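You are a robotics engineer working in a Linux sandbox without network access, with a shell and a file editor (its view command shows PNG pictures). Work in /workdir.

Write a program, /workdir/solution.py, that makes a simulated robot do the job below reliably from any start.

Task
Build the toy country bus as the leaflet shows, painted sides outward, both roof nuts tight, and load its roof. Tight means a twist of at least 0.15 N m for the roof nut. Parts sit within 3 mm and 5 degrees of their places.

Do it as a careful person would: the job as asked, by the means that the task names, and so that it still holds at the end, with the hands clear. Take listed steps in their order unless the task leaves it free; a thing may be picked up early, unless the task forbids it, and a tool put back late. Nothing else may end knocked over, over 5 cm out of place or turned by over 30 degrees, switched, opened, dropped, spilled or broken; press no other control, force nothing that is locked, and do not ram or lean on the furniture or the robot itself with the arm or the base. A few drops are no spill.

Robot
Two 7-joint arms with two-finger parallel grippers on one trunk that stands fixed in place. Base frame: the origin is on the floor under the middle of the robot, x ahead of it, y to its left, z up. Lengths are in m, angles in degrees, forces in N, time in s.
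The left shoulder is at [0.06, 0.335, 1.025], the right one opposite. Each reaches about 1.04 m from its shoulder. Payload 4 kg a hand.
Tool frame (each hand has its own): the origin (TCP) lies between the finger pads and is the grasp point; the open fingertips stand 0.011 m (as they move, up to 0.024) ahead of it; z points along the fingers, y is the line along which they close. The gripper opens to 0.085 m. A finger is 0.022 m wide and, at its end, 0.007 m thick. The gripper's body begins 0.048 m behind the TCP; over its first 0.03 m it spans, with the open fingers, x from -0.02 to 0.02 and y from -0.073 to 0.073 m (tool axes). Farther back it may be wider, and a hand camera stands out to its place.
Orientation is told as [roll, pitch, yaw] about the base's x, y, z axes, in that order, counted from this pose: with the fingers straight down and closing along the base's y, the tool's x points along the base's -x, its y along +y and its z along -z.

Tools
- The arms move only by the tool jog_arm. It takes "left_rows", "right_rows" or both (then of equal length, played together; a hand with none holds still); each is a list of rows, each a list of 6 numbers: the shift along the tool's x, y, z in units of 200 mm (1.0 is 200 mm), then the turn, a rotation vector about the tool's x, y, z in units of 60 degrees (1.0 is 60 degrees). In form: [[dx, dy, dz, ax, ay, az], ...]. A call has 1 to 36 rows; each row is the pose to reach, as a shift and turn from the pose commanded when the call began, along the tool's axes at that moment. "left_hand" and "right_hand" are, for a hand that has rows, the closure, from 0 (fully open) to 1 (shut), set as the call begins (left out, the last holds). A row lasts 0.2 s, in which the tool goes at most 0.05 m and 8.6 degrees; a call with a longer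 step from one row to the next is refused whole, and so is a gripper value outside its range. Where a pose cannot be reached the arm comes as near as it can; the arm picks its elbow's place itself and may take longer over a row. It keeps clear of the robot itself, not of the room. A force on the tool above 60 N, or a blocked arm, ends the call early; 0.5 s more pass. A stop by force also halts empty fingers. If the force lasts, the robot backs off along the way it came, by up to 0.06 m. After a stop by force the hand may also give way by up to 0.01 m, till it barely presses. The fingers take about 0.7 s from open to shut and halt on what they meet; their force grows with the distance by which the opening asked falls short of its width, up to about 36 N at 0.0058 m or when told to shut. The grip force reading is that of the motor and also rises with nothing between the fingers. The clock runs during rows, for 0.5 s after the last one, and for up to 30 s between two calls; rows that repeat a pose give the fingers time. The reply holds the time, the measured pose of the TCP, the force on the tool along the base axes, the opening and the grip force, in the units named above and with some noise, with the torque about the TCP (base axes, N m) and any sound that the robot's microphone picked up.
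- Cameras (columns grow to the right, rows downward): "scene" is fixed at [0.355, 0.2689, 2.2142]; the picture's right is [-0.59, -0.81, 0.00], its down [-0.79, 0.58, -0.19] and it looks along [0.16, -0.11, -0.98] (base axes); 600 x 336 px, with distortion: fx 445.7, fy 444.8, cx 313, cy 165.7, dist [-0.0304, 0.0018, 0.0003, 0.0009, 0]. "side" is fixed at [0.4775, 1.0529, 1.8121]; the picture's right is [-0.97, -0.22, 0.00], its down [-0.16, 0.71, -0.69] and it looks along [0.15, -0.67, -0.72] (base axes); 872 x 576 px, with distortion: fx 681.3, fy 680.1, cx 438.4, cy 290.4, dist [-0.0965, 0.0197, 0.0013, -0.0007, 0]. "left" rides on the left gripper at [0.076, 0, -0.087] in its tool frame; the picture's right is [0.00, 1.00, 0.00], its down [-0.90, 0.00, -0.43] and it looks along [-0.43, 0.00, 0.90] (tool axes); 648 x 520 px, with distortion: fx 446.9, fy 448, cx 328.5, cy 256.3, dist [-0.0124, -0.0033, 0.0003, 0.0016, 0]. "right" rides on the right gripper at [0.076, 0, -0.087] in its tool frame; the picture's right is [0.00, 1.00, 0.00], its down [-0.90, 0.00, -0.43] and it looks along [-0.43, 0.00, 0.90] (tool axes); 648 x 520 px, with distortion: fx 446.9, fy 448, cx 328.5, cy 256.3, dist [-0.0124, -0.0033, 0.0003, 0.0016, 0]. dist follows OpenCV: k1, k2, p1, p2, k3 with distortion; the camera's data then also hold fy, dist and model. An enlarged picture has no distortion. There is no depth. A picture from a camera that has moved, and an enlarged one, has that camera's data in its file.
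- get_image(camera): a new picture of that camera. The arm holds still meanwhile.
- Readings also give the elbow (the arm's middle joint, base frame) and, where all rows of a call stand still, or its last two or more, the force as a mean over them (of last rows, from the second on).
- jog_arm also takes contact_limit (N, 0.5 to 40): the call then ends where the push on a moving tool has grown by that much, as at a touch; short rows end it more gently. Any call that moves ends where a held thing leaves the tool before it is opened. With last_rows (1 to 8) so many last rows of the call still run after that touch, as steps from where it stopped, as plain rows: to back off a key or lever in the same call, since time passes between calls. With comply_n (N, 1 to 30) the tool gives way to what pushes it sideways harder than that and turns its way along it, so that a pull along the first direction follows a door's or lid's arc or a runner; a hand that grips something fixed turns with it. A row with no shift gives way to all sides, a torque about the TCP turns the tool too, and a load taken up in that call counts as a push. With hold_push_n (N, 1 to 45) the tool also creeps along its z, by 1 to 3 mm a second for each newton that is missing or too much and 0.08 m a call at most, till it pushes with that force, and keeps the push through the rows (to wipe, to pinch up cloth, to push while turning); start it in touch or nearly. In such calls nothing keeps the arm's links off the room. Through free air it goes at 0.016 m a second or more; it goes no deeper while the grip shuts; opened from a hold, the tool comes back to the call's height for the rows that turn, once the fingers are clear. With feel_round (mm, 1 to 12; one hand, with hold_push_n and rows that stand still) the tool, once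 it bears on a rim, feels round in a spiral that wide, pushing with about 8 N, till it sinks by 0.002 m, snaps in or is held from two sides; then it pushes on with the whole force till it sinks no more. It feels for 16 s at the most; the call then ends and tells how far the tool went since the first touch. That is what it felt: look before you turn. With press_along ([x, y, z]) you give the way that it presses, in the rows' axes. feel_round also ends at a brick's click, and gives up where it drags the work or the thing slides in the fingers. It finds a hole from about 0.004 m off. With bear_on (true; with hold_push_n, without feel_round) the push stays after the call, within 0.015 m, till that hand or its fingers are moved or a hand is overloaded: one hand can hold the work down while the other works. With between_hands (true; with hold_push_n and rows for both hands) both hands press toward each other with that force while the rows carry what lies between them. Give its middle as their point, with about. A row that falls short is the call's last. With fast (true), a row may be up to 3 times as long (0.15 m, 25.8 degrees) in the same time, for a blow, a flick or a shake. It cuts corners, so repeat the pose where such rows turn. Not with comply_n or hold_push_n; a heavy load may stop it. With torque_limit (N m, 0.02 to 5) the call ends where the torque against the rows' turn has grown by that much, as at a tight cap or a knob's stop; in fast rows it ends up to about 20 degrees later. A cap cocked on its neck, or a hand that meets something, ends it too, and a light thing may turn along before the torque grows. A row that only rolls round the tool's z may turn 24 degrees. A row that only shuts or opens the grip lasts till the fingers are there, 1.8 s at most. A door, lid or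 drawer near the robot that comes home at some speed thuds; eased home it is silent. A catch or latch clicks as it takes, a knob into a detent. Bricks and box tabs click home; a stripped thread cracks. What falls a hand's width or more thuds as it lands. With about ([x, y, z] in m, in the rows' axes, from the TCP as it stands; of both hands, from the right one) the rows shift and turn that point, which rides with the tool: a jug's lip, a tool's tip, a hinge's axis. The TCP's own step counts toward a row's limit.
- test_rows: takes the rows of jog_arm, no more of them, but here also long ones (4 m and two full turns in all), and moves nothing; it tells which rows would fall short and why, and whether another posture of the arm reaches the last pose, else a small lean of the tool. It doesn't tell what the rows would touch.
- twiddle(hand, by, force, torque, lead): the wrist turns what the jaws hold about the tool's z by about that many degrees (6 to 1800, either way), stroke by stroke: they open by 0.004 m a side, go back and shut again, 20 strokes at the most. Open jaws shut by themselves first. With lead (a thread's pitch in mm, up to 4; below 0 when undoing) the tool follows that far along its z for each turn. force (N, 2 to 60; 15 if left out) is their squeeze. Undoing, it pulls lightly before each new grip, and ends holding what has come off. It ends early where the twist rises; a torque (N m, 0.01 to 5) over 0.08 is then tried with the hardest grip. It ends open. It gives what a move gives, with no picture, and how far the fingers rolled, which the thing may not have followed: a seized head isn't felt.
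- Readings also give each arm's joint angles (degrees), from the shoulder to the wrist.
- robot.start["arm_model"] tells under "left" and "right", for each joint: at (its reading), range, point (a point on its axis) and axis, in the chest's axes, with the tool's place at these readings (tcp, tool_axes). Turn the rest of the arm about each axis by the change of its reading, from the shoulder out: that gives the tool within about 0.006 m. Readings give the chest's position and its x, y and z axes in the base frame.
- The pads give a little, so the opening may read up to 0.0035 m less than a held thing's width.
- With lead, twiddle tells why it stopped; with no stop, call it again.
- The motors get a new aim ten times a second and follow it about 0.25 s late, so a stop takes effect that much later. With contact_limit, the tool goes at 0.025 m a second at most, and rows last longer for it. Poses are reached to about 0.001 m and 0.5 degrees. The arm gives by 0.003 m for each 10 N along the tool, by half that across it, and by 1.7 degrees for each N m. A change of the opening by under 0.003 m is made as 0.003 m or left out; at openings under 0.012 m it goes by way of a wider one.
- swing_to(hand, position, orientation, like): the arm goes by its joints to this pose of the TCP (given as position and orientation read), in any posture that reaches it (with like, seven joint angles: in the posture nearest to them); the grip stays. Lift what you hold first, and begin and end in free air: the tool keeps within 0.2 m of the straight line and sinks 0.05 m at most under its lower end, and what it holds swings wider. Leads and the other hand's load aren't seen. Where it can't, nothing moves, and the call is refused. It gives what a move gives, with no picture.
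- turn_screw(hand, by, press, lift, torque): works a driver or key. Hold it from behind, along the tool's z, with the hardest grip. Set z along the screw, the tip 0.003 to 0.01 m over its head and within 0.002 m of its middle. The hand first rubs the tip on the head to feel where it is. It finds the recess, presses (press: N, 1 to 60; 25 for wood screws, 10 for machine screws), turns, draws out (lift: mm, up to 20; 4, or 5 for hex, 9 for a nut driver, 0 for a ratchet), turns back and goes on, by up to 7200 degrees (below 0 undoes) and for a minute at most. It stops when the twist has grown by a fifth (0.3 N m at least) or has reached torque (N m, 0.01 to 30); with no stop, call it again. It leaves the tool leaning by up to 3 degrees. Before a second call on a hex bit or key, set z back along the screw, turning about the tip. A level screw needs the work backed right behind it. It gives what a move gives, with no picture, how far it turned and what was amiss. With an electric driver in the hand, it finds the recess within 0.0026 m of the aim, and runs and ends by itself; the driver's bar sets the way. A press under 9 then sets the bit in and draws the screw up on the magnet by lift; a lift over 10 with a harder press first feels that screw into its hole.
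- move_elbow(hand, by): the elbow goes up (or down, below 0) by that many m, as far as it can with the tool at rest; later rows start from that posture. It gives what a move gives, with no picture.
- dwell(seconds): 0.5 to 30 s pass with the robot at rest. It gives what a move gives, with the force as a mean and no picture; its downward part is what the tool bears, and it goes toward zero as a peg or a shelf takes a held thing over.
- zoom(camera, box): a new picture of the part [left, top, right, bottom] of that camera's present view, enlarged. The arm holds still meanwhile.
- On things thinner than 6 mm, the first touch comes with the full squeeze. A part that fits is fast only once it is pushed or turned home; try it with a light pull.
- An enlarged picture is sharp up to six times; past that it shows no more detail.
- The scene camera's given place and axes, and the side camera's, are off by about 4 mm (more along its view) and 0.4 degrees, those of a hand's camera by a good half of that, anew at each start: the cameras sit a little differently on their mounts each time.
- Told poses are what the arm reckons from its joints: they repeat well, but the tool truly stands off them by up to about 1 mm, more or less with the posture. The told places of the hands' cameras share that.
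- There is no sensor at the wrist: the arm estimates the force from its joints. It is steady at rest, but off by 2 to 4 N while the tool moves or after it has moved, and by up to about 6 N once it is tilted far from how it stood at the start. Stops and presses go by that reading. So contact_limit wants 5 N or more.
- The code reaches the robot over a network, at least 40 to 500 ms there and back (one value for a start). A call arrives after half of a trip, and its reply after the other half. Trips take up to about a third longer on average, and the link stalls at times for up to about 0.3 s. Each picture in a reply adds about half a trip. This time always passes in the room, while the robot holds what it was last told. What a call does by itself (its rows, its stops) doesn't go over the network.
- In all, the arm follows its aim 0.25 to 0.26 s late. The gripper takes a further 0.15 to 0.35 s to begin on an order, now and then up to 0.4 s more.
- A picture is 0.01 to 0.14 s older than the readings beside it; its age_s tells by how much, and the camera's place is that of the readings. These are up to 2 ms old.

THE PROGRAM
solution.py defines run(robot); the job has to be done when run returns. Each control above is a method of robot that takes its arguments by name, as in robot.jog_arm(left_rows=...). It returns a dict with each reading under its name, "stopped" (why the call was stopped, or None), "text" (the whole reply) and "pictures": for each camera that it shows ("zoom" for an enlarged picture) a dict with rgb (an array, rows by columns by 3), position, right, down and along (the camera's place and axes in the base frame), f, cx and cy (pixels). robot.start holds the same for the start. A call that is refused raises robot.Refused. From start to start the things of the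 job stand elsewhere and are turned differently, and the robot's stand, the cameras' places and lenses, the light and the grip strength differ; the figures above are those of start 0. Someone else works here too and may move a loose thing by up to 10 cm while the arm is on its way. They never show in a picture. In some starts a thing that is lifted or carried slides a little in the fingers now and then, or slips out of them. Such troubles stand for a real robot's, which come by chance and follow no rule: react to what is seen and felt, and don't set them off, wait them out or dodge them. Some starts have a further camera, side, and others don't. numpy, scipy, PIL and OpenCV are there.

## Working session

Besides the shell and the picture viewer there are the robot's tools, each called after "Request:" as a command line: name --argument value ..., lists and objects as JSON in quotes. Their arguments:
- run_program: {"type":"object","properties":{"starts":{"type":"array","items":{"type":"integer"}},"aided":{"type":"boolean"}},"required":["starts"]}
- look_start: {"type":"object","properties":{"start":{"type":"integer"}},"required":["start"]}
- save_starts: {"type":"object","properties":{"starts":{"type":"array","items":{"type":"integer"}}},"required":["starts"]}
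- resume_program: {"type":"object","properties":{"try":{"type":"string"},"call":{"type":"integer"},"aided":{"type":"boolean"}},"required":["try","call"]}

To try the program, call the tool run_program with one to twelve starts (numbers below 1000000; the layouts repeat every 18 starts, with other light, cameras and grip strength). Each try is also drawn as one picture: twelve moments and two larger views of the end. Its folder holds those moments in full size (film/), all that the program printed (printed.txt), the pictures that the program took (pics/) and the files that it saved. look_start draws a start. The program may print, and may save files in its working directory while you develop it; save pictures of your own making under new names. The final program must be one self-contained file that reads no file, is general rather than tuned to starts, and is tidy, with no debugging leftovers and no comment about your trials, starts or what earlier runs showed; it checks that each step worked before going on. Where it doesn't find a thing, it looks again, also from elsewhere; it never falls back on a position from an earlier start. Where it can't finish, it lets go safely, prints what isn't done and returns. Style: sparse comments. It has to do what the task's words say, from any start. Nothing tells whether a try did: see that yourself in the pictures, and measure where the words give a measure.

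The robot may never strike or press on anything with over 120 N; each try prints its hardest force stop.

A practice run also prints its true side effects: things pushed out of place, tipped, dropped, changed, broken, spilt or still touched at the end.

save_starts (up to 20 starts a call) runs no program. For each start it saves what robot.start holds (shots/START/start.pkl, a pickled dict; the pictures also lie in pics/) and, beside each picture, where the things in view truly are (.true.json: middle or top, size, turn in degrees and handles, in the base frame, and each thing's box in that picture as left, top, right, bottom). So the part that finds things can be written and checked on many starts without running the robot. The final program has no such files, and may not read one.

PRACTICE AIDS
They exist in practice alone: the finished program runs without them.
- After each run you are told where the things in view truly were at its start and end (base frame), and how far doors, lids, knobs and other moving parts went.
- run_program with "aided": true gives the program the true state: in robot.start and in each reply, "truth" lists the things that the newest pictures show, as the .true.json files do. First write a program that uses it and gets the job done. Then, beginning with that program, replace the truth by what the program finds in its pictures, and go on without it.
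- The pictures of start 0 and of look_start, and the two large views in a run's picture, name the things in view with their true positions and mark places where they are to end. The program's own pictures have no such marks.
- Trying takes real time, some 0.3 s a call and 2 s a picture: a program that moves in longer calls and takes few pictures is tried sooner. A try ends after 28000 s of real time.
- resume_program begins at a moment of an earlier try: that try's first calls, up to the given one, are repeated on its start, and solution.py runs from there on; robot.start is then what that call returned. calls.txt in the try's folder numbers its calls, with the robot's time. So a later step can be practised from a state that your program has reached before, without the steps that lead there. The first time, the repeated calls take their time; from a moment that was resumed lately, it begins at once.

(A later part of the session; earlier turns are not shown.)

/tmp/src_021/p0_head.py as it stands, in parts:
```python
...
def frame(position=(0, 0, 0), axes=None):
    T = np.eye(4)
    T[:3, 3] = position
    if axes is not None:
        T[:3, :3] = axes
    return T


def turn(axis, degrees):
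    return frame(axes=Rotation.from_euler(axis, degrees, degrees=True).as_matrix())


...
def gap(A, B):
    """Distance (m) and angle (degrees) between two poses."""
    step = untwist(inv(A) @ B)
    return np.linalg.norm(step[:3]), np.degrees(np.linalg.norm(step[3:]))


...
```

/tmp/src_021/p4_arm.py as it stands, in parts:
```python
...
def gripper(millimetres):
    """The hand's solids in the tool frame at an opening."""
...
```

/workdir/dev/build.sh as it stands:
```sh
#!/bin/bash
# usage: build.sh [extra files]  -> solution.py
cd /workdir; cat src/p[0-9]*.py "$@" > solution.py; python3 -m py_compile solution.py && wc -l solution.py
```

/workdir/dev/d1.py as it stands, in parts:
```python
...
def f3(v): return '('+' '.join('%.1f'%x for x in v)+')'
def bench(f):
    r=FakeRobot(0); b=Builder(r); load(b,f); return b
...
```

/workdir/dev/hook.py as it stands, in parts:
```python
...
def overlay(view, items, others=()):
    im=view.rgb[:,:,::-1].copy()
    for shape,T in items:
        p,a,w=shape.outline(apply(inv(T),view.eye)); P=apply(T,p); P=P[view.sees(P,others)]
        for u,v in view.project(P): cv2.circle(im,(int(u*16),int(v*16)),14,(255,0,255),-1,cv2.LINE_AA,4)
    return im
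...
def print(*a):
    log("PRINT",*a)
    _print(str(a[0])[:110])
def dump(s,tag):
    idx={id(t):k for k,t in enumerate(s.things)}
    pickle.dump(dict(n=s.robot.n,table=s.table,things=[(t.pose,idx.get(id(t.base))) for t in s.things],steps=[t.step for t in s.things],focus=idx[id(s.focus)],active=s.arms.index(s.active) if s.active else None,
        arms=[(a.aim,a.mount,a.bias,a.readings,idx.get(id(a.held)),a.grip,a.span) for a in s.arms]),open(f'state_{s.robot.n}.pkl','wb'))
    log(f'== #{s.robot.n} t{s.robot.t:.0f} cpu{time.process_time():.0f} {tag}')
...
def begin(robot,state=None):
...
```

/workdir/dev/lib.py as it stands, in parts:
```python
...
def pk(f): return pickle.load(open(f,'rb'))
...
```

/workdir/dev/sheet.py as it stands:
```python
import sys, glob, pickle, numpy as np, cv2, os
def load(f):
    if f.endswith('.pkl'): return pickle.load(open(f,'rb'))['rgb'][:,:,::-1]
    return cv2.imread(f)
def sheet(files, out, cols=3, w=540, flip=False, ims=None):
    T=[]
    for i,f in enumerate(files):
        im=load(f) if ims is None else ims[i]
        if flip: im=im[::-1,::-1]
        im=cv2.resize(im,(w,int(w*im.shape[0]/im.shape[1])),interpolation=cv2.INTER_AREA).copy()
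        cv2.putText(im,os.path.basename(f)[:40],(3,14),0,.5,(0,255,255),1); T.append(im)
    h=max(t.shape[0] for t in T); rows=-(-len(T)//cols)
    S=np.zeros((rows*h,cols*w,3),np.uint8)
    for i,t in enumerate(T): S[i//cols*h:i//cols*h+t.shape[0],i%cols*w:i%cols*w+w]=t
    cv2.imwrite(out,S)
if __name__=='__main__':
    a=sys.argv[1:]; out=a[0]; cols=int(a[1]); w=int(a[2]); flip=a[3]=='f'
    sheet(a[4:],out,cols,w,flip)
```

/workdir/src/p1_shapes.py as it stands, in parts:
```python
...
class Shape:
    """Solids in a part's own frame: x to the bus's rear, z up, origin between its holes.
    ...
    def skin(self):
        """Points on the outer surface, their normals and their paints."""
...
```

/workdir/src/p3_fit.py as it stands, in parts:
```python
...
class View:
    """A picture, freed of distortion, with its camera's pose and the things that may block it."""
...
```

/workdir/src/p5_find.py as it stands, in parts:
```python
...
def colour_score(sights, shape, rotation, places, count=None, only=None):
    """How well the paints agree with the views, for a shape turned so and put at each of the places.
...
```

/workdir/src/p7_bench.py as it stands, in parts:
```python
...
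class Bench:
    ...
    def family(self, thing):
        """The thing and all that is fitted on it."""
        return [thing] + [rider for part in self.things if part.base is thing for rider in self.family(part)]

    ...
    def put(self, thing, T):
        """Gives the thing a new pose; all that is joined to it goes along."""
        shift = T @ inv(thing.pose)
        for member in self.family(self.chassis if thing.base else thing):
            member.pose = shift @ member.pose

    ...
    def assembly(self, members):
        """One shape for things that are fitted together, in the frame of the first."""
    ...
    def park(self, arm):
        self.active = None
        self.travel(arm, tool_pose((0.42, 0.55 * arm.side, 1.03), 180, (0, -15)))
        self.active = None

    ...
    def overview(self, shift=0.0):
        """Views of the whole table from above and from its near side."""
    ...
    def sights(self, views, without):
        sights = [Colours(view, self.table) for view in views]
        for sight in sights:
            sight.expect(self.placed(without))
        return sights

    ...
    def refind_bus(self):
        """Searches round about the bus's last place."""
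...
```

```bash
cd /workdir; cat src/p8_job.py
```

```text
# ---------------------------------------------------------------- building the bus

PEG, STUD = 9 * MM, 16 * MM
TOUCH, PATIENCE, AWKWARD = 6, 8, -2.5
BERTH, SIDELONG = (-0.255, -0.11, 0), (-0.12, 0, 0.17)
HANDLES = {'bonnet': 0.5, 'windscreen': 1.0, 'orange seat': 0.0, 'purple seat': 0.2}
DROPS = {'board': 11 * MM}
SEARCH = [(0, 0, 0), (0, 0, 0), (1.5, 0, 0), (-1.5, 0, 0), (0, 1.5, 0), (0, -1.5, 0),
          (3, 0, 0), (-3, 0, 0), (0, 0, 1.5), (0, 0, -1.5)]
TORQUE, PROOF, PITCH = 0.3, 0.23, 1 * MM


def variants(shape, T, half=False):
    """The poses that come to the same as T."""
    spins = range(0, 180 if half else 360, 30) if shape.is_round and abs(T[2, 2]) > 0.995 else [0]
    return [T @ turn('z', angle) for angle in spins]


class Builder(Bench):
    def __init__(self, robot):
        super().__init__(robot)
        self.focus = self.chassis

    # ------------------------------------------------------------ taking and standing down

    def plan(self, thing, goals, start=None, **limits):
        """The best way to carry a thing, from its own place or another, to one of the goals."""
        after = self.relief([thing])
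        start = thing.pose if start is None else start
        before = Relief(self.placed([thing]) + [(thing.shape, start)], self.table)
        starts = [(T, 0.0) for T in variants(thing.shape, start, half=True)]
        return best_plan(self.arms, thing.shape, starts, goals, before, after, **limits)

    def take(self, thing, plan):
        """Looks at the thing from close by and grasps it."""
        arm, twirl, self.focus = plan.arm, inv(thing.pose) @ plan.start, thing
        for back in (35 * MM, 90 * MM):
            look = plan.start @ plan.grasp @ frame((0, 0, -back))
            look = raised(look, max(0, self.headroom(arm, self.relief(), look, plan.opening)))
            self.travel(arm, arm.within(look), plan.opening)
            if seen := self.confirm(thing.base or thing, arm.look()):
                break
        if not seen or thing.shape.offset(thing.pose @ twirl, plan.start) > 7 * MM:
            raise Trouble(f'the {thing.kind} is not where it was')
        thing.pose = thing.pose @ twirl
        goal = thing.pose @ plan.grasp
        self.travel(arm, raised(goal, max(8 * MM, self.headroom(arm, self.relief(), goal, grade=4))))
        if arm.glide(goal, step=10 * MM, contact_limit=TOUCH) and arm.tool[2, 3] > goal[2, 3] + 3 * MM:
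            raise Trouble(f'something is in the way of the {thing.kind}')
        arm.span = plan.width
        if arm.jaws(0) > plan.width + 2 * MM or not arm.grips():
            arm.jaws(plan.opening)
            raise Trouble(f'the fingers missed the {thing.kind}')
        arm.held, slip = thing, untwist(inv(arm.tool) @ goal) * (1, 0, 1, 0, 1, 0)
        arm.grip = arm.first_grip = twist(slip) @ inv(plan.grasp)

    def let_go(self, arm, play=5 * MM):
        arm.held.pose, arm.held = arm.tool @ arm.grip, None
        arm.jaws(min(WIDE, arm.span + play))

    def set_down(self, arm, goal):
        """Lays the held part on the table and sees that it stays as laid."""
        thing = arm.held
        self.travel(arm, raised(goal @ inv(arm.grip), 15 * MM))
        for _ in range(3):
            self.confirm_held(arm, arm.look())
            if gap(thing.pose, goal)[1] < 3:
                break
            self.travel(arm, raised(goal @ inv(arm.grip), 15 * MM))
        self.move(arm, raised(goal @ inv(arm.grip), 6 * MM))
        arm.glide(raised(goal @ inv(arm.grip), -6 * MM), step=3 * MM, contact_limit=TOUCH)
        self.let_go(arm, 10 * MM)
        thing.pose = thing.shape.laid(thing.pose, self.level)
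        self.move(arm, arm.within(arm.tool @ frame((0, 0, -35 * MM))), step=15 * MM)
        if not self.confirm(thing, arm.look()):
            raise Trouble(f'the {thing.kind} did not stay as it was laid')

    def spots(self, thing, rests, banned=(), elbow_room=45 * MM):
        """Free places on the table, the handiest first: for each, the thing's poses there with their costs."""
        shape, relief = thing.shape, Relief(self.placed([thing]) + list(banned), self.table)
        grid = table_grid(self.table, 12 * MM)[:28].reshape(-1, 3)
        stances = [(turn('z', yaw_of(self.chassis.pose) + angle) @ rest, 0 if shape.is_round else abs(angle) / 90)
                   for rest in rests for angle in (0, -30, 30, -60, 60, -90, 90, -120, 120, -150, 150, 180)]
        gaps = []
        for T, _ in stances:
            points = grid[:, None] + apply(T, shape.cloud[::4])
            gaps.append(relief.clearance(points) * on_table(self.table, points, 15 * MM).all(1))
        far = np.min([np.linalg.norm((grid - arm.shoulder)[:, :2], axis=1) for arm in self.arms], axis=0)
        brink = np.abs(apply(inv(self.table), grid)[:, :2]) - SHAPES['table'].points.max(0)[:2]
        edge = np.maximum(brink + (elbow_room, 100 * MM), 0) @ (1, 0.5)
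        score = (np.minimum(gaps[0], elbow_room) - 0.5 * np.maximum(far - 0.63, 0) - edge
                 - 0.04 * np.linalg.norm(grid - thing.pose[:3, 3], axis=1)) - (gaps[0] < 15 * MM)
        while score.max() > -0.2:
            k = score.argmax()
            yield [(frame(grid[k]) @ T, cost) for (T, cost), left in zip(stances, gaps) if left[k] >= 15 * MM]
            score[np.linalg.norm(grid - grid[k], axis=1) < elbow_room + 5 * MM] = -1

    def leading_to(self, thing, stances, goals, **limits):
        """Those of the stances from which one carry reaches a goal, each with the cost of that."""
        plans = ((T, self.plan(thing, goals, T, **limits)) for T, _ in stances)
        return [(T, 2 - plan.merit / 2) for T, plan in plans if plan]

    def stages(self, thing, banned, choose):
        """The sets of poses by way of which a thing comes to stand in a free place, the last set first."""
        for turnings, elbow_room in ((0, 45 * MM), (3, 80 * MM)):
            rests = thing.shape.rests if turnings else thing.shape.rests[:1]
            for stances in itertools.islice(self.spots(thing, rests, banned, elbow_room), 12):
                stages = [self.plan(thing, stances) and choose([stance for stance in stances if stance[0][2, 2] > 0.99])]
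                while stages[-1]:
                    if self.plan(thing, stages[-1]):
                        return stages
                    stances = [stance for stance in stances if not any(stance[0] is T for T, _ in stages[-1])]
                    stages.append(len(stages) <= turnings and self.leading_to(thing, stances, stages[-1]))

    def carry(self, thing, stages):
        fallen = not thing.stands
        for goals in reversed(stages):
            plan = self.plan(thing, goals)
            if not plan:
                raise Trouble(f'no grasp serves to turn the {thing.kind}')
            self.take(thing, plan)
            self.set_down(plan.arm, plan.goal)
        if fallen and thing.shape.mark:
            self.reorient(thing, self.look_across(thing))
            if not thing.stands:
                raise Trouble(f'the {thing.kind} stands on its head')

    def restand(self, thing, banned=(), choose=list):
        """Stands a loose thing upright in a free place, turning it over step by step if it has fallen.

        Where the hand has no room for that, a neighbour is moved away first."""
        relief = Relief([(thing.shape, thing.pose)], self.table)
        gaps = {t: relief.clearance(apply(t.pose, t.shape.cloud)) for t in self.loose() if t is not thing}
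        neighbours = sorted((t for t in gaps if gaps[t] < 50 * MM), key=gaps.get)
        while not (stages := self.stages(thing, banned, choose)):
            if not neighbours:
                raise Trouble(f'the hand has no room to move the {thing.kind}')
            other = neighbours.pop(0)
            self.carry(other, self.stages(other, [*banned, (other.shape, other.pose)], list) or [])
        self.carry(thing, stages)

    def put_aside(self, arm):
        """Lays down what the hand holds, where that is easiest with the grip as it is."""
        thing, relief = arm.held, self.relief()
        self.confirm_held(arm, arm.look())

        def effort(goal):
            tool = goal @ inv(arm.grip)
            return max(hand_lift(relief, arm.span + 10 * MM, tool[:3, :3], tool[None, :3, 3], 1)[0], 0) + max(10 * MM - arm.ease(tool), 0)

        spots = itertools.islice(self.spots(thing, [thing.shape.rest_like(thing.pose)]), 12)
        self.set_down(arm, min((T for stances in spots for T, _ in stances), key=effort))

    # ------------------------------------------------------------ fitting parts

    def line_up(self, arm, base, place, height):
        """Brings the held part to that height over its place, going by the pictures."""
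        thing = arm.held
        for _ in range(4):
            view = arm.look()
            if not self.confirm_held(arm, view):
                raise Trouble(f'the {thing.kind} is not seen in the fingers')
            if thing is not self.roof and not self.confirm(base, view):
                raise Trouble('the bus is not seen under the hand')
            goal = base.pose @ place
            above, beside = thing.shape.misfit(thing.pose, goal)
            if above < height + 4 * MM and beside < 0.7 * MM:
                return
            if above > height + 4 * MM or beside > 3 * MM:
                self.move(arm, raised(goal, max(height, (thing.pose - goal)[2, 3])) @ inv(arm.grip))
            if arm.glide(raised(goal, height) @ inv(arm.grip), step=10 * MM, contact_limit=TOUCH):
                self.move(arm, raised(arm.tool, 6 * MM))
            elif above < height + 4 * MM and beside < 2 * MM:
                return
            arm.settle()

    def hover(self, arm, goal, height):
        """Carries the held part over the goal, or a little aside where something tall is close."""
        relief = self.relief()
        poses = [goal @ frame((x * MM, 0, 0)) @ inv(arm.grip) for x in (0, 8, -8)]
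        heights = [max(height, self.headroom(arm, relief, T, grade=3)) for T in poses]
        k = np.argmin(np.add(heights, (0, 30 * MM, 30 * MM)))
        self.travel(arm, arm.within(raised(poses[k], heights[k])))

    def insert(self, arm, base, place, drop):
        """Lowers the held part onto its pegs, trying round about them if it misses."""
        thing = arm.held
        height = max((STUD if thing is self.roof else PEG) + 3 * MM, drop + MM)
        floor = (base.pose @ place @ inv(arm.grip))[2, 3] + drop
        self.hover(arm, base.pose @ place, height + 7 * MM)
        closing = yaw_of(inv(arm.grip) @ turn('z', 90))
        for along, across, swivel in SEARCH:
            shift = apply(turn('z', closing), (across * MM, along * MM, 0))
            aim = place @ upright(*shift, np.degrees(swivel * MM / thing.shape.radius))
            self.line_up(arm, base, aim, height)
            if self.slide_home(arm, base.pose @ aim, floor) if drop else self.lower_home(arm, base, aim):
                return
            self.move(arm, raised(arm.tool, max(height - (thing.pose - base.pose @ place)[2, 3], 4 * MM)))
        raise Trouble(f'the {thing.kind} did not go onto its pegs')

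    def lower_home(self, arm, base, place):
        """The pegs need no push, and a push on an overhang would tip the bus."""
        low, unslid = (raised(base.pose @ place, MM) @ inv(grip) for grip in (arm.grip, arm.first_grip))
        low[2, 3] = min(low[2, 3], unslid[2, 3] + MM)
        arm.glide(low, step=2 * MM, contact_limit=TOUCH)
        view = arm.look()
        seen = self.confirm_held(arm, view) and (arm.held is self.roof or self.confirm(base, view))
        return seen and arm.held.shape.misfit(arm.held.pose, base.pose @ place)[0] < 4.5 * MM

    def slide_home(self, arm, goal, floor):
        """Where the fingers can't follow the part down, it slides onto its pegs between them."""
        low = goal @ inv(arm.grip)
        low[2, 3] = max(low[2, 3], floor)
        arm.glide(low, step=3 * MM, contact_limit=TOUCH)
        arm.jaws(arm.span + 2.5 * MM)
        top = apply(goal, arm.held.shape.points)[:, 2].max()
        over = raised(low, top + 3.5 * MM - apply(low, hand_cloud(12)[0])[:, 2].min())
        arm.glide(over)
        if arm.jaws(0) < arm.span - 5 * MM:
            arm.glide(raised(over, -9 * MM), step=3 * MM, contact_limit=15)
            arm.glide(over)
            arm.grip = inv(arm.tool) @ goal
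            return True
        arm.jaws(arm.span + 2.5 * MM)
        arm.glide(raised(low, floor - low[2, 3]), step=3 * MM, contact_limit=TOUCH)
        arm.jaws(0)
        arm.held.pose = raised(goal, PEG - 2 * MM)
        arm.grip = arm.first_grip = inv(arm.tool) @ arm.held.pose
        return False

    def set_on_stud(self, arm, base, place):
        self.hover(arm, base.pose @ place, 18 * MM)
        self.line_up(arm, base, place, 11 * MM)
        arm.glide(raised(base.pose @ place, 2 * MM) @ inv(arm.grip), step=3 * MM, contact_limit=TOUCH)

    def screw_down(self, arm, base, place):
        """Turns the nut in the fingers until it is down and has twice withstood the twist.

        A weak grip slips on the tight nut at the full torque, so the proof is made with less."""
        nut, arm.held, stops, rolled = arm.held, None, 0, 0
        for _ in range(9):
            angle, tight = arm.tighten(PROOF if stops or rolled / 360 * PITCH > THREAD else TORQUE, PITCH)
            stops, rolled = (stops + 1) * tight, rolled + angle
            view = arm.look()
            self.confirm(base, view)
            seat = base.pose @ place
            guess = raised(seat, np.clip(arm.tool[2, 3] - fingertip(arm.span) - seat[2, 3] - 3 * MM, 0, THREAD))
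            T, quality, _ = fit(nut.shape, guess, [view], np.r_[0.4 * MM, 0.4 * MM, 3 * MM, np.radians([0.1, 0.1, 15])],
                                self.placed([nut]))
            nut.pose = T if quality > SURE else guess
            height = (nut.pose - seat)[2, 3]
            if stops >= 2 and (height < PLAY or rolled / 360 * PITCH > THREAD - 2 * MM):
                return
            if quality < SURE and not tight:
                break
            self.move(arm, tool_pose(seat[:3, 3] + (max(height, 0) + 3 * MM + fingertip(arm.span)) * UP, arm.attitude(arm.aim)[0]))
        raise Trouble('the nut did not come down tight')

    def see_home(self, thing, base, place, view):
        thing.pose = base.pose @ place
        self.confirm(base, view)
        thing.pose, quality, _ = self.refit(thing.shape, base.pose @ place, [view], spread(0.8, 0.6), spread(4, 4), [thing])
        return (quality > (SURE if thing.kind == 'nut' else PLAIN)
                and max(thing.shape.misfit(thing.pose, base.pose @ place)) < PLAY)

    def check(self, arm, thing, base, place):
        """Draws the hand back and sees from above and from the side whether the part sits in its place."""
        thing.pose = base.pose @ place
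        self.move(arm, raised(arm.tool, 30 * MM))
        if not (self.see_home(thing, base, place, arm.look())
                and self.see_home(thing, base, place, *self.look_at(thing.middle, [SIDELONG], [arm]))):
            raise Trouble(f'the {thing.kind} does not sit in its place')

    def fetch(self, thing, goal):
        """The plan that takes a part to its place, after standing it elsewhere if no grasp serves both ends."""
        limits = dict(leans=(0,)) if thing.kind == 'nut' else {}
        goals = [(raised(T, DROPS.get(thing.kind, 0)), 0) for T in variants(thing.shape, goal)]
        plan = (thing.pose[2, 2] > 0.995 if thing.shape.is_round else thing.stands) and self.plan(thing, goals, **limits)
        if not plan or plan.merit < AWKWARD:
            self.restand(thing, choose=lambda stances: self.leading_to(thing, stances, goals, **limits))
            plan = self.plan(thing, goals, **limits)
        if not plan:
            raise Trouble(f'no grasp takes the {thing.kind} to its place')
        return plan

    def install(self, thing, step):
        (base, place), seated = self.site(step), self.sits(thing, step)
        if seated:
            thing.pose = raised(base.pose @ place, max((thing.pose - base.pose @ place)[2, 3], 0))
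        plan = self.fetch(thing, base.pose @ place)
        arm, drop = plan.arm, DROPS.get(thing.kind, 0)
        place = inv(base.pose) @ raised(plan.goal, -drop)
        if thing is self.roof:
            self.travel(arm, arm.within(raised(plan.goal @ plan.grasp, 20 * MM)), WIDE)
            self.confirm(base, arm.look())
        self.take(thing, plan)
        if thing.kind == 'nut':
            if not seated:
                self.set_on_stud(arm, base, place)
            self.screw_down(arm, base, place)
        else:
            self.insert(arm, base, place, drop)
            self.let_go(arm)
        self.check(arm, thing, base, place)

    # ------------------------------------------------------------ bringing the bus within reach

    def drag(self, goal):
        """Slides the bus to the goal by a part that is fitted on it, if one can be grasped."""
        bus, shift = self.family(self.chassis), goal @ inv(self.chassis.pose)
        before, after = self.relief(), self.relief(bus)
        plans = {t: best_plan(self.arms, t.shape, [(t.pose, HANDLES[t.kind])], [(shift @ t.pose, 0)], before, after)
                 for t in bus if t.kind in HANDLES}
        handle = max((t for t in plans if plans[t]), key=lambda t: plans[t].merit, default=None)
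        if not handle:
            return
        arm, relative = plans[handle].arm, inv(self.chassis.pose) @ handle.pose
        self.take(handle, plans[handle])
        arm.held, tool = None, goal @ relative @ inv(arm.grip)
        arm.glide(raised(tool, arm.tool[2, 3] - tool[2, 3]), step=12 * MM)
        T = arm.tool @ arm.grip @ inv(relative)
        self.put(self.chassis, upright(*T[:2, 3], goal[2, 3], yaw_of(T)))
        arm.jaws(plans[handle].opening)
        self.move(arm, raised(arm.tool, 45 * MM))
        if not self.confirm(self.chassis, arm.look()):
            raise Trouble('the bus did not follow the hand')

    def swept(self, goal):
        """The chassis's poses on its way to the goal."""
        T = self.chassis.pose
        return [upright(*(T + share * (goal - T))[:3, 3], yaw_of(T) + share * wrap(yaw_of(goal) - yaw_of(T)))
                for share in np.linspace(0, 1, 9)]

    def nudge(self):
        """Draws the bus as near to the shoulders as the loose things allow."""
        relief, T = self.relief(self.family(self.chassis)), self.chassis.pose
        outline = self.chassis.shape.cloud[::3]
        needed = min(38 * MM, relief.clearance(apply(T, outline)))

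        def effort(U):
            places = apply(U, np.array([(-158, 0, 0), (SEAT_X['green'], 0, 0), (SEAT_X['teal'], 0, 0)]) * MM)
            reach = np.min([np.linalg.norm((places - arm.shoulder)[:, :2], axis=1) for arm in self.arms], axis=0)
            return np.maximum(reach - 0.68, 0).sum() + 0.1 * gap(T, U)[0] + abs(wrap(yaw_of(U) + 90)) * 0.5 * MM

        poses = [frame((-dx * MM, dy * MM, 0)) @ T @ turn('z', angle)
                 for dx in range(0, 130, 8) for dy in range(-20, 110, 10) for angle in range(-12, 13, 3)]
        for goal in sorted(poses, key=effort):
            if effort(goal) > effort(T) - 25 * MM:
                return
            if (relief.clearance(apply(goal, outline)) >= needed
                    and min(relief.clearance(apply(U, outline)) for U in self.swept(goal)) > 8 * MM):
                return self.drag(goal)

    def berth_pose(self):
        """Where both hands reach the bus from straight above."""
        return upright(*apply(self.table, BERTH)[:2], self.chassis.pose[2, 3], yaw_of(self.table) - 90)

    def clear_lane(self, things, goal):
        """Stands aside those of the things that lie on the bus's way to the goal."""
        lane = [(self.chassis.shape, T) for T in self.swept(self.berth_pose()) + [self.chassis.pose]]
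        relief = Relief([(self.chassis.shape, T) for T in self.swept(goal)], self.table)
        for thing in sorted(things, key=lambda t: t.pose[0, 3]):
            if relief.clearance(apply(thing.pose, thing.shape.cloud)) < 12 * MM:
                self.restand(thing, lane)

    def make_way(self, thing):
        """Brings the bus nearer, as far as the next part needs it, and keeps it free of loose things."""
        berth = self.berth_pose()
        if thing.kind == 'green seat':
            self.clear_lane([t for t in self.loose() if t.kind == 'board'], berth)
        if thing.kind in ('grille', 'green seat'):
            self.nudge()
        if thing.kind in ('board', 'roof') and self.chassis.shape.offset(self.chassis.pose, berth) > 30 * MM:
            self.clear_lane(self.loose(), berth)
            self.drag(berth)
        self.clear_lane([t for t in self.loose() if t is not thing], self.chassis.pose)

    # ------------------------------------------------------------ the job

    def steps_left(self):
        return [k for k in range(len(STEPS)) if k not in [thing.step for thing in self.things]]

    def do_step(self, step):
        parts = [thing for thing in self.loose() if thing.kind == STEPS[step][0]]
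        thing = self.focus = max(parts, key=lambda t: (self.sits(t, step), t is self.focus))
        if not self.sits(thing, step):
            self.make_way(thing)
        if thing.kind == 'nut' or not self.sits(thing, step):
            self.install(thing, step)
        self.join(thing, step)

    def empty_hands(self):
        for arm in (a for a in self.arms if a.held):
            arm.jaws(0)
            if arm.grips():
                self.put_aside(arm)
            else:
                self.let_go(arm)

    def build(self):
        """Works through the steps. After any trouble, before the roof and at the end, it takes a new look at things."""
        self.survey()
        troubles, unsure = collections.Counter(), False
        while self.steps_left() or unsure:
            try:
                if unsure:
                    self.empty_hands()
                    self.review(self.focus if self.steps_left() else self.chassis)
                    unsure = False
                else:
                    self.do_step(self.steps_left()[0])
                    unsure = [STEPS[step][0] for step in self.steps_left()[:1]] in ([], ['roof'])
            except Trouble as trouble:
                print(f'Trouble: {trouble}.')
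                unsure = True
            troubles[len(self.steps_left())] += unsure
            if max(troubles.values()) > PATIENCE:
                return

    def finish(self):
        """Lets go, draws the hands clear and tells what is left undone."""
        with contextlib.suppress(Trouble):
            self.empty_hands()
        for arm in self.arms:
            with contextlib.suppress(Trouble):
                self.park(arm)
        left = [STEPS[step][0] for step in self.steps_left()]
        print(f'Not done. Still to be fitted: {", ".join(left)}.' if left else 'The bus is built and loaded.')


def run(robot):
    builder = Builder(robot)
    try:
        builder.build()
    except Trouble as trouble:
        print(f'Stopping: {trouble}.')
    builder.finish()
```

```bash
cd /workdir/dev; cat hook.py e8.py; echo ------; cat d1.py d8.py d9.py; echo -----; cat e13.py; ls ../runs | tail -20; ls ../runs/026_start320 | head -20; df -h /workdir | tail -1
```

```text
# ---- development hooks
import pickle, time, os, traceback
LOG=None
def log(*a):
    LOG.write(' '.join(str(x) for x in a)+'\n'); LOG.flush()
class Counted:
    def __init__(s,r,n=0): s.r=r; s.n=n; s.start=r.start; s.t=0; s.last=r.start
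    def __getattr__(s,k):
        f=getattr(s.r,k)
        if not callable(f) or isinstance(f,type): return f
        def g(**kw):
            s.n+=1; rep=f(**kw); s.t=rep.get('t',s.t); s.last=rep
            if rep.get('stopped') or k not in('jog_arm','get_image') or 'sound' in rep['text'] or 'reach' in rep['text']:
                log(f'   #{s.n} {k} |',' / '.join(l for l in rep['text'].split('\n') if not l.startswith(('left_','right_','chest','t:','left joints allow','right joints allow')))[:260].replace('the force on the tool changed by as much as was asked; the commanded pose now lies on the row\'s line, as far along as the tool got','TOUCH'),[np.round(rep[h+'_ft_force'],1).tolist() for h in HANDS if h+'_rows' in kw or kw.get('hand')==h])
            return rep
        return g
def f3(v): return '('+' '.join('%.1f'%x for x in v)+')'
def delta(A,B):
    return f3((B-A)[:3,3]/MM)+f3(np.degrees(Rotation.from_matrix(B[:3,:3]@A[:3,:3].T).as_rotvec()))
def overlay(view, items, others=()):
    im=view.rgb[:,:,::-1].copy()
    for shape,T in items:
        p,a,w=shape.outline(apply(inv(T),view.eye)); P=apply(T,p); P=P[view.sees(P,others)]
        for u,v in view.project(P): cv2.circle(im,(int(u*16),int(v*16)),14,(255,0,255),-1,cv2.LINE_AA,4)
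    return im
def spy(cls,name,before=None,after=None):
    f=getattr(cls,name)
    def g(s,*a,**k):
        if before: before(s,*a,**k)
        r=f(s,*a,**k)
        if after: after(s,r,*a,**k)
        return r
    setattr(cls,name,g)
def _refit(s,r,shape,T,views,near,far,without,axes=None,latest=None):
    n=s.robot.n; kind=without[0].kind; m=frame(shape.middle)
    log(f'   #{n} fit {kind}{" held" if axes is not None else ""} q{r[1]:.2f}',delta(T@m,r[0]@m),f'e{r[2]:.0f}')
    os.makedirs('fits',exist_ok=True); cv2.imwrite(f'fits/{n:04d}_{kind.replace(" ","")}.jpg',overlay(views[-1],[(shape,r[0])],s.placed(without)))
spy(Bench,'refit',after=_refit)
def _take(s,thing,p):
    a=p.arm; st=p.start@p.grasp; g=p.goal@p.grasp
    log(f' #{s.robot.n} t{s.robot.t:.0f} take {thing.kind} m{p.merit:.1f} {a.hand} w{p.width/MM:.0f} o{p.opening/MM:.0f} at {f3(p.grasp[:3,3]/MM)} yaw {a.attitude(st)[0]:.0f}>{a.attitude(g)[0]:.0f} lean {f3(a.attitude(st)[1])} ease {a.ease(st)/MM:.0f} {a.ease(g)/MM:.0f} from {f3(p.start[:2,3]/MM)} to {f3(p.goal[:2,3]/MM)}'+('' if min(p.start[2,2],p.goal[2,2])>0.99 else f' up {f2(p.start[2,:3])}>{f2(p.goal[2,:3])} lean2 {f3(a.attitude(g)[1])}'))
spy(Builder,'take',_take,lambda s,r,t,p:log(f'   #{s.robot.n} gripped {p.arm.width/MM:.1f}',delta(inv(p.grasp),p.arm.grip)))
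_misfit=Shape.misfit
def _mf(*a):
    r=_misfit(*a); import sys; n=sys._getframe(1).f_code.co_name
    if n!='sits' or r[1]<0.02: log('     misfit',n,f3(np.array(r)/MM))
    return r
Shape.misfit=_mf
def f2(v): return '('+' '.join('%.2f'%x for x in v)+')'
spy(Bench,'refind',lambda s,t,v:log(f' #{s.robot.n} REFIND {t.kind}'),lambda s,r,t,v:log('  refound',f3(t.middle/MM),f2(t.pose[2,:3]),round(yaw_of(t.pose))))
spy(Bench,'review',lambda s,t:dump(s,'review '+t.kind))
_sf=search_freely
def search_freely(sights,shape,places,level,others,last):
    m,T=_sf(sights,shape,places,level,others,last); log(f'  free m{m:.2f}',f3(apply(T,shape.middle)/MM),f2(T[2,:3]),round(yaw_of(T)))
    os.makedirs('fits',exist_ok=True); ims=[overlay(s.view,[(shape,T)],others) for s in sights[:4]]
    if len(ims)==4: cv2.imwrite(f'fits/{BENCH[0].robot.n:04d}_free.jpg',cv2.resize(np.vstack([np.hstack(ims[:2]),np.hstack(ims[2:])]),(648,520),interpolation=cv2.INTER_AREA))
    return m,T
BENCH=[]
_search=search
def search(sights,shape,*a):
    r=_search(sights,shape,*a); log('  search',next((k for k,v in SHAPES.items() if v is shape),'?'),' '.join(f'{m:.2f}{f3(T[:2,3]/MM)}{yaw_of(T):.0f}' for m,T in r[:3])); return r
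_ms=mark_score
def mark_score(sights,shape,T):
    r=_ms(sights,shape,T); log('  mark',shape.mark,round(r,2)); return r
_print=print
def print(*a):
    log("PRINT",*a)
    _print(str(a[0])[:110])
def dump(s,tag):
    idx={id(t):k for k,t in enumerate(s.things)}
    pickle.dump(dict(n=s.robot.n,table=s.table,things=[(t.pose,idx.get(id(t.base))) for t in s.things],steps=[t.step for t in s.things],focus=idx[id(s.focus)],active=s.arms.index(s.active) if s.active else None,
        arms=[(a.aim,a.mount,a.bias,a.readings,idx.get(id(a.held)),a.grip,a.span) for a in s.arms]),open(f'state_{s.robot.n}.pkl','wb'))
    log(f'== #{s.robot.n} t{s.robot.t:.0f} cpu{time.process_time():.0f} {tag}')
def load(s,f):
    d=pickle.load(open(f,'rb')); s.robot.n=d['n']; s.table=d['table']; s.active=None if d['active'] is None else s.arms[d['active']]
    for t,(p,b) in zip(s.things,d['things']): t.pose=p; t.base=None if b is None else s.things[b]
    if 'steps' in d:
        s.focus=s.things[d['focus']]
        for t,k in zip(s.things,d['steps']): t.step=k
    else:
        for t in s.things:
            if t.base: t.step=next(k for k in range(len(STEPS)) if STEPS[k][0]==t.kind and s.sits(t,k))
    s.survey=lambda:None
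    for a,(aim,mo,bi,re,h,gr,sp) in zip(s.arms,d['arms']): a.first_grip=gr; a.aim,a.mount,a.bias,a.readings,a.grip,a.span=aim,mo,bi,re,gr,sp; a.held=None if h is None else s.things[h]
spy(Builder,'do_step',lambda s,k:dump(s,STEPS[k][0]))
def begin(robot,state=None):
    global LOG
    LOG=open('log.txt','w')
    if state:
        st=pickle.load(open('/workdir/shots/0/start.pkl','rb'))
        for k in ('arm_model','chest position'): robot.start.setdefault(k,st[k])
    b=Builder(Counted(robot)); BENCH[:]=[b]
    if state: load(b,state)
    return b
def _held(s,arm,view,tag='held'):
    os.makedirs('held',exist_ok=True)
    pickle.dump(dict(png=cv2.imencode('.png',view.rgb)[1],K=view.K,pose=view.pose,tool=view.tool,width=arm.width,span=arm.span,kind=arm.held.kind,first=arm.first_grip,grip=arm.grip,table=s.table,
        others=[(t.kind,t.pose) for t in s.things if t is not arm.held and t.pose is not None]),open(f'held/{s.robot.n:04d}_{tag}.pkl','wb'))
spy(Bench,'confirm_held',_held)
if os.path.exists('/workdir/dev/REF'): spy(Builder,'take',after=lambda s,r,t,p:t.base or _held(s,p.arm,p.arm.view(p.arm.picture()),'ref'))
_hs=hole_shade
def hole_shade(*a):
    r=_hs(*a); log('  hole shade',round(r,2)); return r
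def _hm(s,r,t,views):
    mem=s.family(t); sh=s.assembly(mem); T,q,e=fit(sh,t.pose,views,spread(1,1),s.placed(mem)); log(f'  has_moved {t.kind} {"fitted" if t.base else "loose"} q{q:.2f} e{e:.0f} off{sh.offset(T,t.pose)/MM:.1f} {r}')
spy(Bench,'has_moved',after=_hm)
def run(robot):
    b=begin(robot)
    try: b.build()
    except (Trouble,SystemExit) as e: print('END '+repr(e))
    except Exception: log(traceback.format_exc()); print('CRASH')
    b.finish()
------
from lib import *
exec(open('hook.py').read().split('def dump')[1].join(['def dump','']).split("spy(Builder,'do_step'")[0])
def f3(v): return '('+' '.join('%.1f'%x for x in v)+')'
def bench(f):
    r=FakeRobot(0); b=Builder(r); load(b,f); return b
if __name__=='__main__':
  for n in (391,407):
    b=bench(f'/workdir/runs/024_start206/state_{n}.pkl')
    base,place=b.site(10); goal=base.pose@place; t=b.roof
    print(n,f3(t.pose[:3,3]/MM),t.pose[2,:3],yaw_of(t.pose),f3(goal[:3,3]/MM),goal[2,:3])
    p=b.plan(t,[(goal,0)]); print(p and (p.merit,p.arm.hand,p.grasp.round(3),p.width))
    up=t.pose[2,:3]
    for w,axes,places,merit in holds(t.shape,tuple(up.round(2)),range(-60,61,5))[:8]: print(round(w/MM,1),axes[:,2].round(2),axes[:,1].round(2),len(places),merit.max().round(2))
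def states(run): return sorted(glob.glob(f'/workdir/runs/{run}/state_*.pkl'),key=lambda f:int(f.split('_')[-1][:-4]))
def pics(b,run,lo,hi):
    out=[]
    for f in sorted(glob.glob(f'/workdir/runs/{run}/pics/*.png'),key=lambda f:int(os.path.basename(f).split('_')[0])):
        n,h=os.path.basename(f)[:-4].split('_')[:2]
        if lo<=int(n)<=hi and h in HANDS:
            a=b.arms[HANDS.index(h)]; a.width=0.085; out.append(a.view(loadpic(f)))
    return out
from d1 import *
import lib
rng=np.random.default_rng(0)
def near_views(b,run,n,m): return pics(b,run,n+1-6,m+1)
for run,n,lo,hi in (('026_start320',43,1,20),('026_start320',143,141,156),('026_start323',340,345,385),('026_start321',355,350,368),('026_start321',618,612,628)):
    b=bench(f'/workdir/runs/{run}/state_{n}.pkl'); v=pics(b,run,lo,hi)[-8:]; T0=b.chassis.pose.copy(); out=[]
    for k in range(5):
        a=rng.uniform(0,6.28); d=np.r_[np.cos(a),np.sin(a),0]*rng.uniform(0.03,0.12); yaw=rng.uniform(-30,30)
        b.put(b.chassis,frame(d)@T0@turn('z',yaw)); t0=time.time(); b.overview=lambda:v
        try: b.refind_bus()
        except Trouble as e: out.append('NF')
        out.append(f3(np.array(gap(T0,b.chassis.pose))*(1000,1)))
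    print(run,n,len(v),*out,round(time.time()-t0))
from d1 import *
for run,n,lo,hi in (('026_start320',143,141,156),('026_start323',340,345,385),('026_start321',618,612,628)):
    b=bench(f'/workdir/runs/{run}/state_{n}.pkl'); v=pics(b,run,lo,hi)[-8:]; T=b.chassis.pose; bus=b.family(b.chassis); sh=b.assembly(bus); s=b.sights(v,bus)
    print(run,colour_score(s,sh,T[:3,:3],T[None,:3,3]),{str(p):(int((sh.skin[2]==p).sum()),round(float(colour_score(s,sh,T[:3,:3],T[None,:3,3],only=p)[1][0]),2)) for p in set(sh.skin[2])})
-----
def run(robot):
    b=begin(robot,'/workdir/runs/021_start136/state_236.pkl'); arm=b.arms[0]
    t=next(t for t in b.things if t.kind=='teal seat'); step=t.step; t.base=t.step=None; base,place=b.site(step)
    log('above',b.see_home(t,base,place,arm.look()))
    log('side',b.see_home(t,base,place,*b.look_at(t.middle,[SIDELONG],[arm])))
    b.join(t,step); b.focus=b.chassis
    do=b.do_step
    def stop(k):
        if STEPS[k][0]=='nut': raise SystemExit
        do(k)
    b.do_step=stop
    try: b.review(b.chassis); b.build()
    except (Trouble,SystemExit) as e: print('END '+repr(e))
    except Exception: log(traceback.format_exc()); print('CRASH')
    b.finish()
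021_start130
021_start133
021_start136
021_start139
022_start3
022_start6
023_start136
024_start200
024_start201
024_start204
024_start206
024_start213
024_start215
025_start309
026_start318
026_start319
026_start320
026_start321
026_start322
026_start323
calls.txt
film
film.png
fits
held
log.txt
pics
printed.txt
solution.py
state_100.pkl
state_123.pkl
state_143.pkl
state_166.pkl
state_240.pkl
state_262.pkl
state_284.pkl
state_322.pkl
state_396.pkl
state_422.pkl
state_43.pkl
/dev/vda        252G  6.5G   75G   8% /
```

```bash
cd /workdir/dev; grep "^==" ../runs/026_start321/log.txt; cat lib.py | head -60
cat > e14.py <<'EOF'
def run(robot):
    b=begin(robot,'/workdir/runs/026_start321/state_618.pkl')
    v=b.overview()
    pickle.dump([dict(rgb=x.rgb,K=x.K,pose=x.pose,told=x.told,tool=x.tool) for x in v],open('ov.pkl','wb'))
    b.park(b.active)
EOF
./build.sh dev/hook.py dev/e14.py
```

```text
== #24 t73 cpu80 bonnet
== #51 t109 cpu83 grille
== #84 t158 cpu88 tailboard
== #107 t190 cpu91 windscreen
== #131 t224 cpu95 green seat
== #202 t322 cpu103 orange seat
== #224 t354 cpu107 purple seat
== #247 t391 cpu110 teal seat
== #269 t420 cpu114 board
== #328 t514 cpu120 board
== #355 t552 cpu123 review board
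== #368 t580 cpu130 roof
== #393 t623 cpu134 nut
== #424 t863 cpu136 nut
== #456 t1099 cpu139 ladder
== #481 t1136 cpu142 crest
== #503 t1165 cpu144 wheel
== #525 t1198 cpu146 churn
== #549 t1234 cpu149 suitcase
== #571 t1261 cpu151 oranges
== #593 t1288 cpu154 sack
== #618 t1323 cpu157 review chassis
import glob, pickle, json, os, sys, time
for _f in sorted(glob.glob('/workdir/src/p[0-9]*.py')):
    exec(compile(open(_f).read(), _f, 'exec'))
sys.path.insert(0,'/workdir/dev')
from sheet import sheet
def pk(f): return pickle.load(open(f,'rb'))
def loadpic(f):
    d=json.load(open(f[:-4]+'.json')); d={k:(np.array(v) if isinstance(v,list) else v) for k,v in d.items()}
    d['rgb']=cv2.imread(f)[:,:,::-1].copy(); return d
def overlay(view, items, scale=1.0, crop=None, others=()):
    im=cv2.resize(view.rgb[:,:,::-1],None,fx=scale,fy=scale,interpolation=cv2.INTER_CUBIC).copy(); allp=[]
    for shape,T in items:
        p,a,w=shape.outline(apply(inv(T),view.eye)); P=apply(T,p); P=P[view.sees(P,[o for o in others if o[1] is not T])]
        if len(P)==0: continue
        uv=(view.project(P)+0.5)*scale-0.5; allp.append(uv)
        for u,v in uv: cv2.circle(im,(int(u*16),int(v*16)),16,(255,0,255),-1,cv2.LINE_AA,4)
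    if crop and allp:
        uv=np.vstack(allp); c=(uv.min(0)+uv.max(0))/2; h=max(uv.max(0)-uv.min(0))/2+crop
        M=np.array([[1,0,h-c[0]],[0,1,h-c[1]]]); im=cv2.warpAffine(im,M,(int(2*h),int(2*h)))
    return im
def tool(s,h): return frame(s[h+'_position'],Rotation.from_euler('xyz',s[h+'_orientation'],degrees=True).as_matrix()@np.diag([-1,1,-1]))
NAMES={'bus chassis':'chassis','radiator grille':'grille','bus bonnet':'bonnet','windscreen frame':'windscreen','bus tailboard':'tailboard','green bus seat':'green seat','orange bus seat':'orange seat','purple bus seat':'purple seat','teal bus seat':'teal seat','bus side board':'board','bus roof':'roof','roof crest':'crest','bus ladder':'ladder','toy coffee sack':'sack','toy orange load':'oranges'}
def truth_of(i):
    out=[]
    for t in json.load(open(f'/workdir/shots/{i%18}/pics/000_scene.true.json'))['things']:
        n=NAMES[t['name']]; sh=SHAPES[n]; T=upright(*t['centre'][:2],0.74,t['yaw'])@frame((-sh.middle[0],-sh.middle[1],-sh.points[:,2].min())); out.append((n,T))
    return out
class FakeRobot:
    def __init__(s,i): s.start=pk(f'/workdir/shots/{i}/start.pkl')
TABLE0=frame((0.87,0.08,0.74))
def survey_views(i,run='011',with_start=False):
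    r=FakeRobot(i); arms={h:Arm(r,h) for h in HANDS}; rec=pk(f'/workdir/runs/{run}_start{i}/survey.pkl'); views=[]
    for h,a in arms.items():
        pics=[p for hh,p,_ in rec if hh==h]+([r.start['pictures'][h]] if with_start else []); a.calibrate(pics); views+=[a.view(p) for p in pics]
    return views,arms,View(rec[-1][1])
2017 solution.py
```

Request:
resume_program --try "026_start321" --call 618

```text
start 321: the program ran to its end; ended at 1360 s after 19 calls; force stops 0; side effects: none; picture: runs/027_start321/film.png
truly, at the start (base frame, m): bus chassis middle [0.78, 0.058, 0.769], turned -87.0 degrees; radiator grille middle [0.658, 0.57, 0.761], turned -106.0 degrees; bus bonnet middle [0.636, 0.246, 0.76], turned -87.0 degrees; windscreen frame middle [0.613, 0.447, 0.792], turned -111.0 degrees; bus tailboard middle [0.629, 0.386, 0.792], turned -91.0 degrees; green bus seat middle [0.64, -0.085, 0.765], turned -71.0 degrees; orange bus seat middle [0.578, -0.238, 0.765], turned -91.0 degrees; purple bus seat middle [0.586, -0.174, 0.765], turned -109.0 degrees; teal bus seat middle [0.611, -0.299, 0.765], turned -90.0 degrees; bus side board middle [0.562, 0.024, 0.751], turned -95.0 degrees; bus side board middle [0.648, 0.075, 0.751], turned -88.0 degrees; bus roof middle [0.787, 0.436, 0.751], turned -85.0 degrees; roof crest middle [0.594, 0.325, 0.751], turned -105.0 degrees; bus ladder middle [0.666, -0.367, 0.792], turned -87.0 degrees; toy coffee sack middle [0.693, -0.17, 0.755], turned -85.0 degrees; toy orange load middle [0.717, -0.237, 0.754], turned -86.0 degrees
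truly, at the end (base frame, m): bus chassis middle [0.62, -0.03, 0.769], turned -90.0 degrees; radiator grille middle [0.62, 0.134, 0.811], turned -90.0 degrees; bus bonnet middle [0.619, 0.093, 0.81], turned -91.0 degrees; windscreen frame middle [0.619, 0.053, 0.842], turned -90.0 degrees; bus tailboard middle [0.62, -0.152, 0.842], turned -91.0 degrees; green bus seat middle [0.619, 0.016, 0.815], turned -91.0 degrees; orange bus seat middle [0.619, -0.026, 0.815], turned -90.0 degrees; purple bus seat middle [0.619, -0.068, 0.815], turned -90.0 degrees; teal bus seat middle [0.62, -0.11, 0.815], turned -90.0 degrees; bus side board middle [0.664, -0.048, 0.801], turned 90.0 degrees; bus side board middle [0.575, -0.049, 0.801], turned -90.0 degrees; bus roof middle [0.62, -0.041, 0.889], turned -90.0 degrees; roof crest middle [0.62, 0.081, 0.898], turned -90.0 degrees; bus ladder middle [0.646, -0.185, 0.842], turned -90.0 degrees; toy coffee sack middle [0.598, 0.005, 0.902], turned -89.0 degrees; toy orange load middle [0.642, 0.005, 0.901], turned -90.0 degrees
```

```bash
cd /workdir/dev; export OMP_NUM_THREADS=1 OPENBLAS_NUM_THREADS=1
cat > d10.py <<'EOF'
from d1 import *
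def ov(b,f):
    out=[]
    for d in pk(f):
        v=View.__new__(View); v.rgb,v.K,v.pose,v.told,v.tool=d['rgb'],d['K'],d['pose'],d['told'],d['tool']
        v.size=np.array(v.rgb.shape[1::-1]); v.tone=v.rgb.astype(np.float32)+40
        v.blockers=[(Shape(gripper(85).body[:10],spacing=1000),v.tool)]; out.append(v)
    return out
if __name__=='__main__':
    b=bench('/workdir/runs/026_start321/state_618.pkl'); v=ov(b,'/workdir/runs/027_start321/ov.pkl')
    T=b.chassis.pose; bus=b.family(b.chassis); sh=b.assembly(bus); s=b.sights(v,bus)
    print(colour_score(s,sh,T[:3,:3],T[None,:3,3]),{str(p):(int((sh.skin[2]==p).sum()),round(float(colour_score(s,sh,T[:3,:3],T[None,:3,3],only=p)[1][0]),2)) for p in set(sh.skin[2])})
    ims=[overlay(x,[(sh,T)]) for x in v]
    cv2.imwrite('/workdir/v/ov.png',cv2.resize(np.vstack([np.hstack(ims[:4]),np.hstack(ims[4:])]),None,fx=0.6,fy=0.6,interpolation=cv2.INTER_AREA))
    rng=np.random.default_rng(0); T0=T.copy(); out=[]
    for k in range(6):
        a=rng.uniform(0,6.28); d=np.r_[np.cos(a),np.sin(a),0]*rng.uniform(0.03,0.12); yaw=rng.uniform(-30,30)
        b.put(b.chassis,frame(d)@T0@turn('z',yaw)); t0=time.time(); b.overview=lambda:v
        try: b.refind_bus()
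        except Trouble as e: out.append('NF')
        out.append(f3(np.array(gap(T0,b.chassis.pose))*(1000,1)))
    print(*out,round(time.time()-t0))
EOF
python3 d10.py
```

```text
(array([0.47569926]), array([0.45785025])) {'tan': (29, 0.43), 'peg': (20, 0.79), 'green': (63, 0.52), 'not cream': (33, 0.28), 'brown': (20, 0.77), 'blue': (60, -0.0), 'teal': (45, 0.33), 'not blue': (28, 0.41), 'grey': (49, 0.5), 'wood': (254, 0.12), 'orange': (61, 0.75), 'cream': (320, 0.49), 'yellow': (82, 0.22), 'black': (357, 0.31), 'purple': (45, 0.36), 'brass': (16, 0.85), 'red': (131, 0.65), 'not green': (7, 0.71)}
(0.9 0.5) (0.9 0.5) (1.0 0.5) (0.9 0.5) (0.9 0.5) (1.0 0.5) 6
```

View /workdir/v/ov.png

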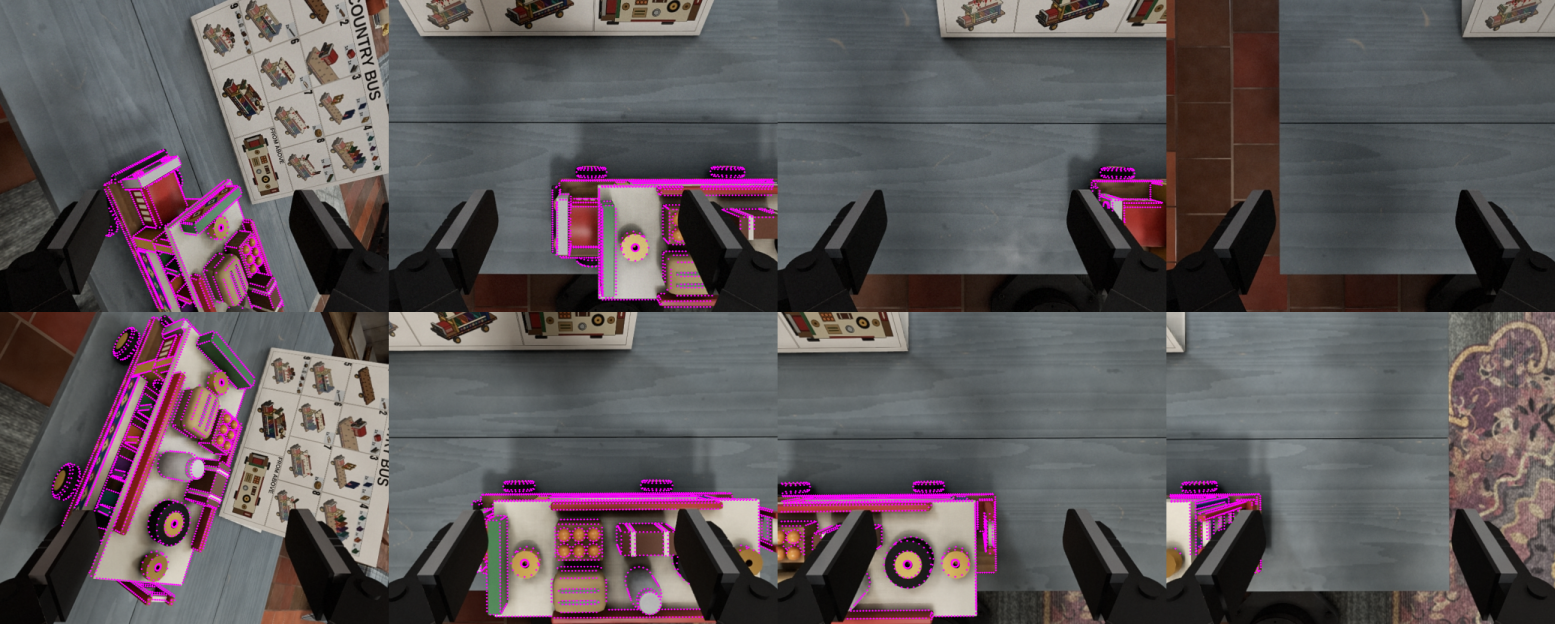

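```bash
cd /workdir/dev; ls REF 2>/dev/null; ./build.sh dev/hook.py dev/e8.py
```

```text
2018 solution.py
```

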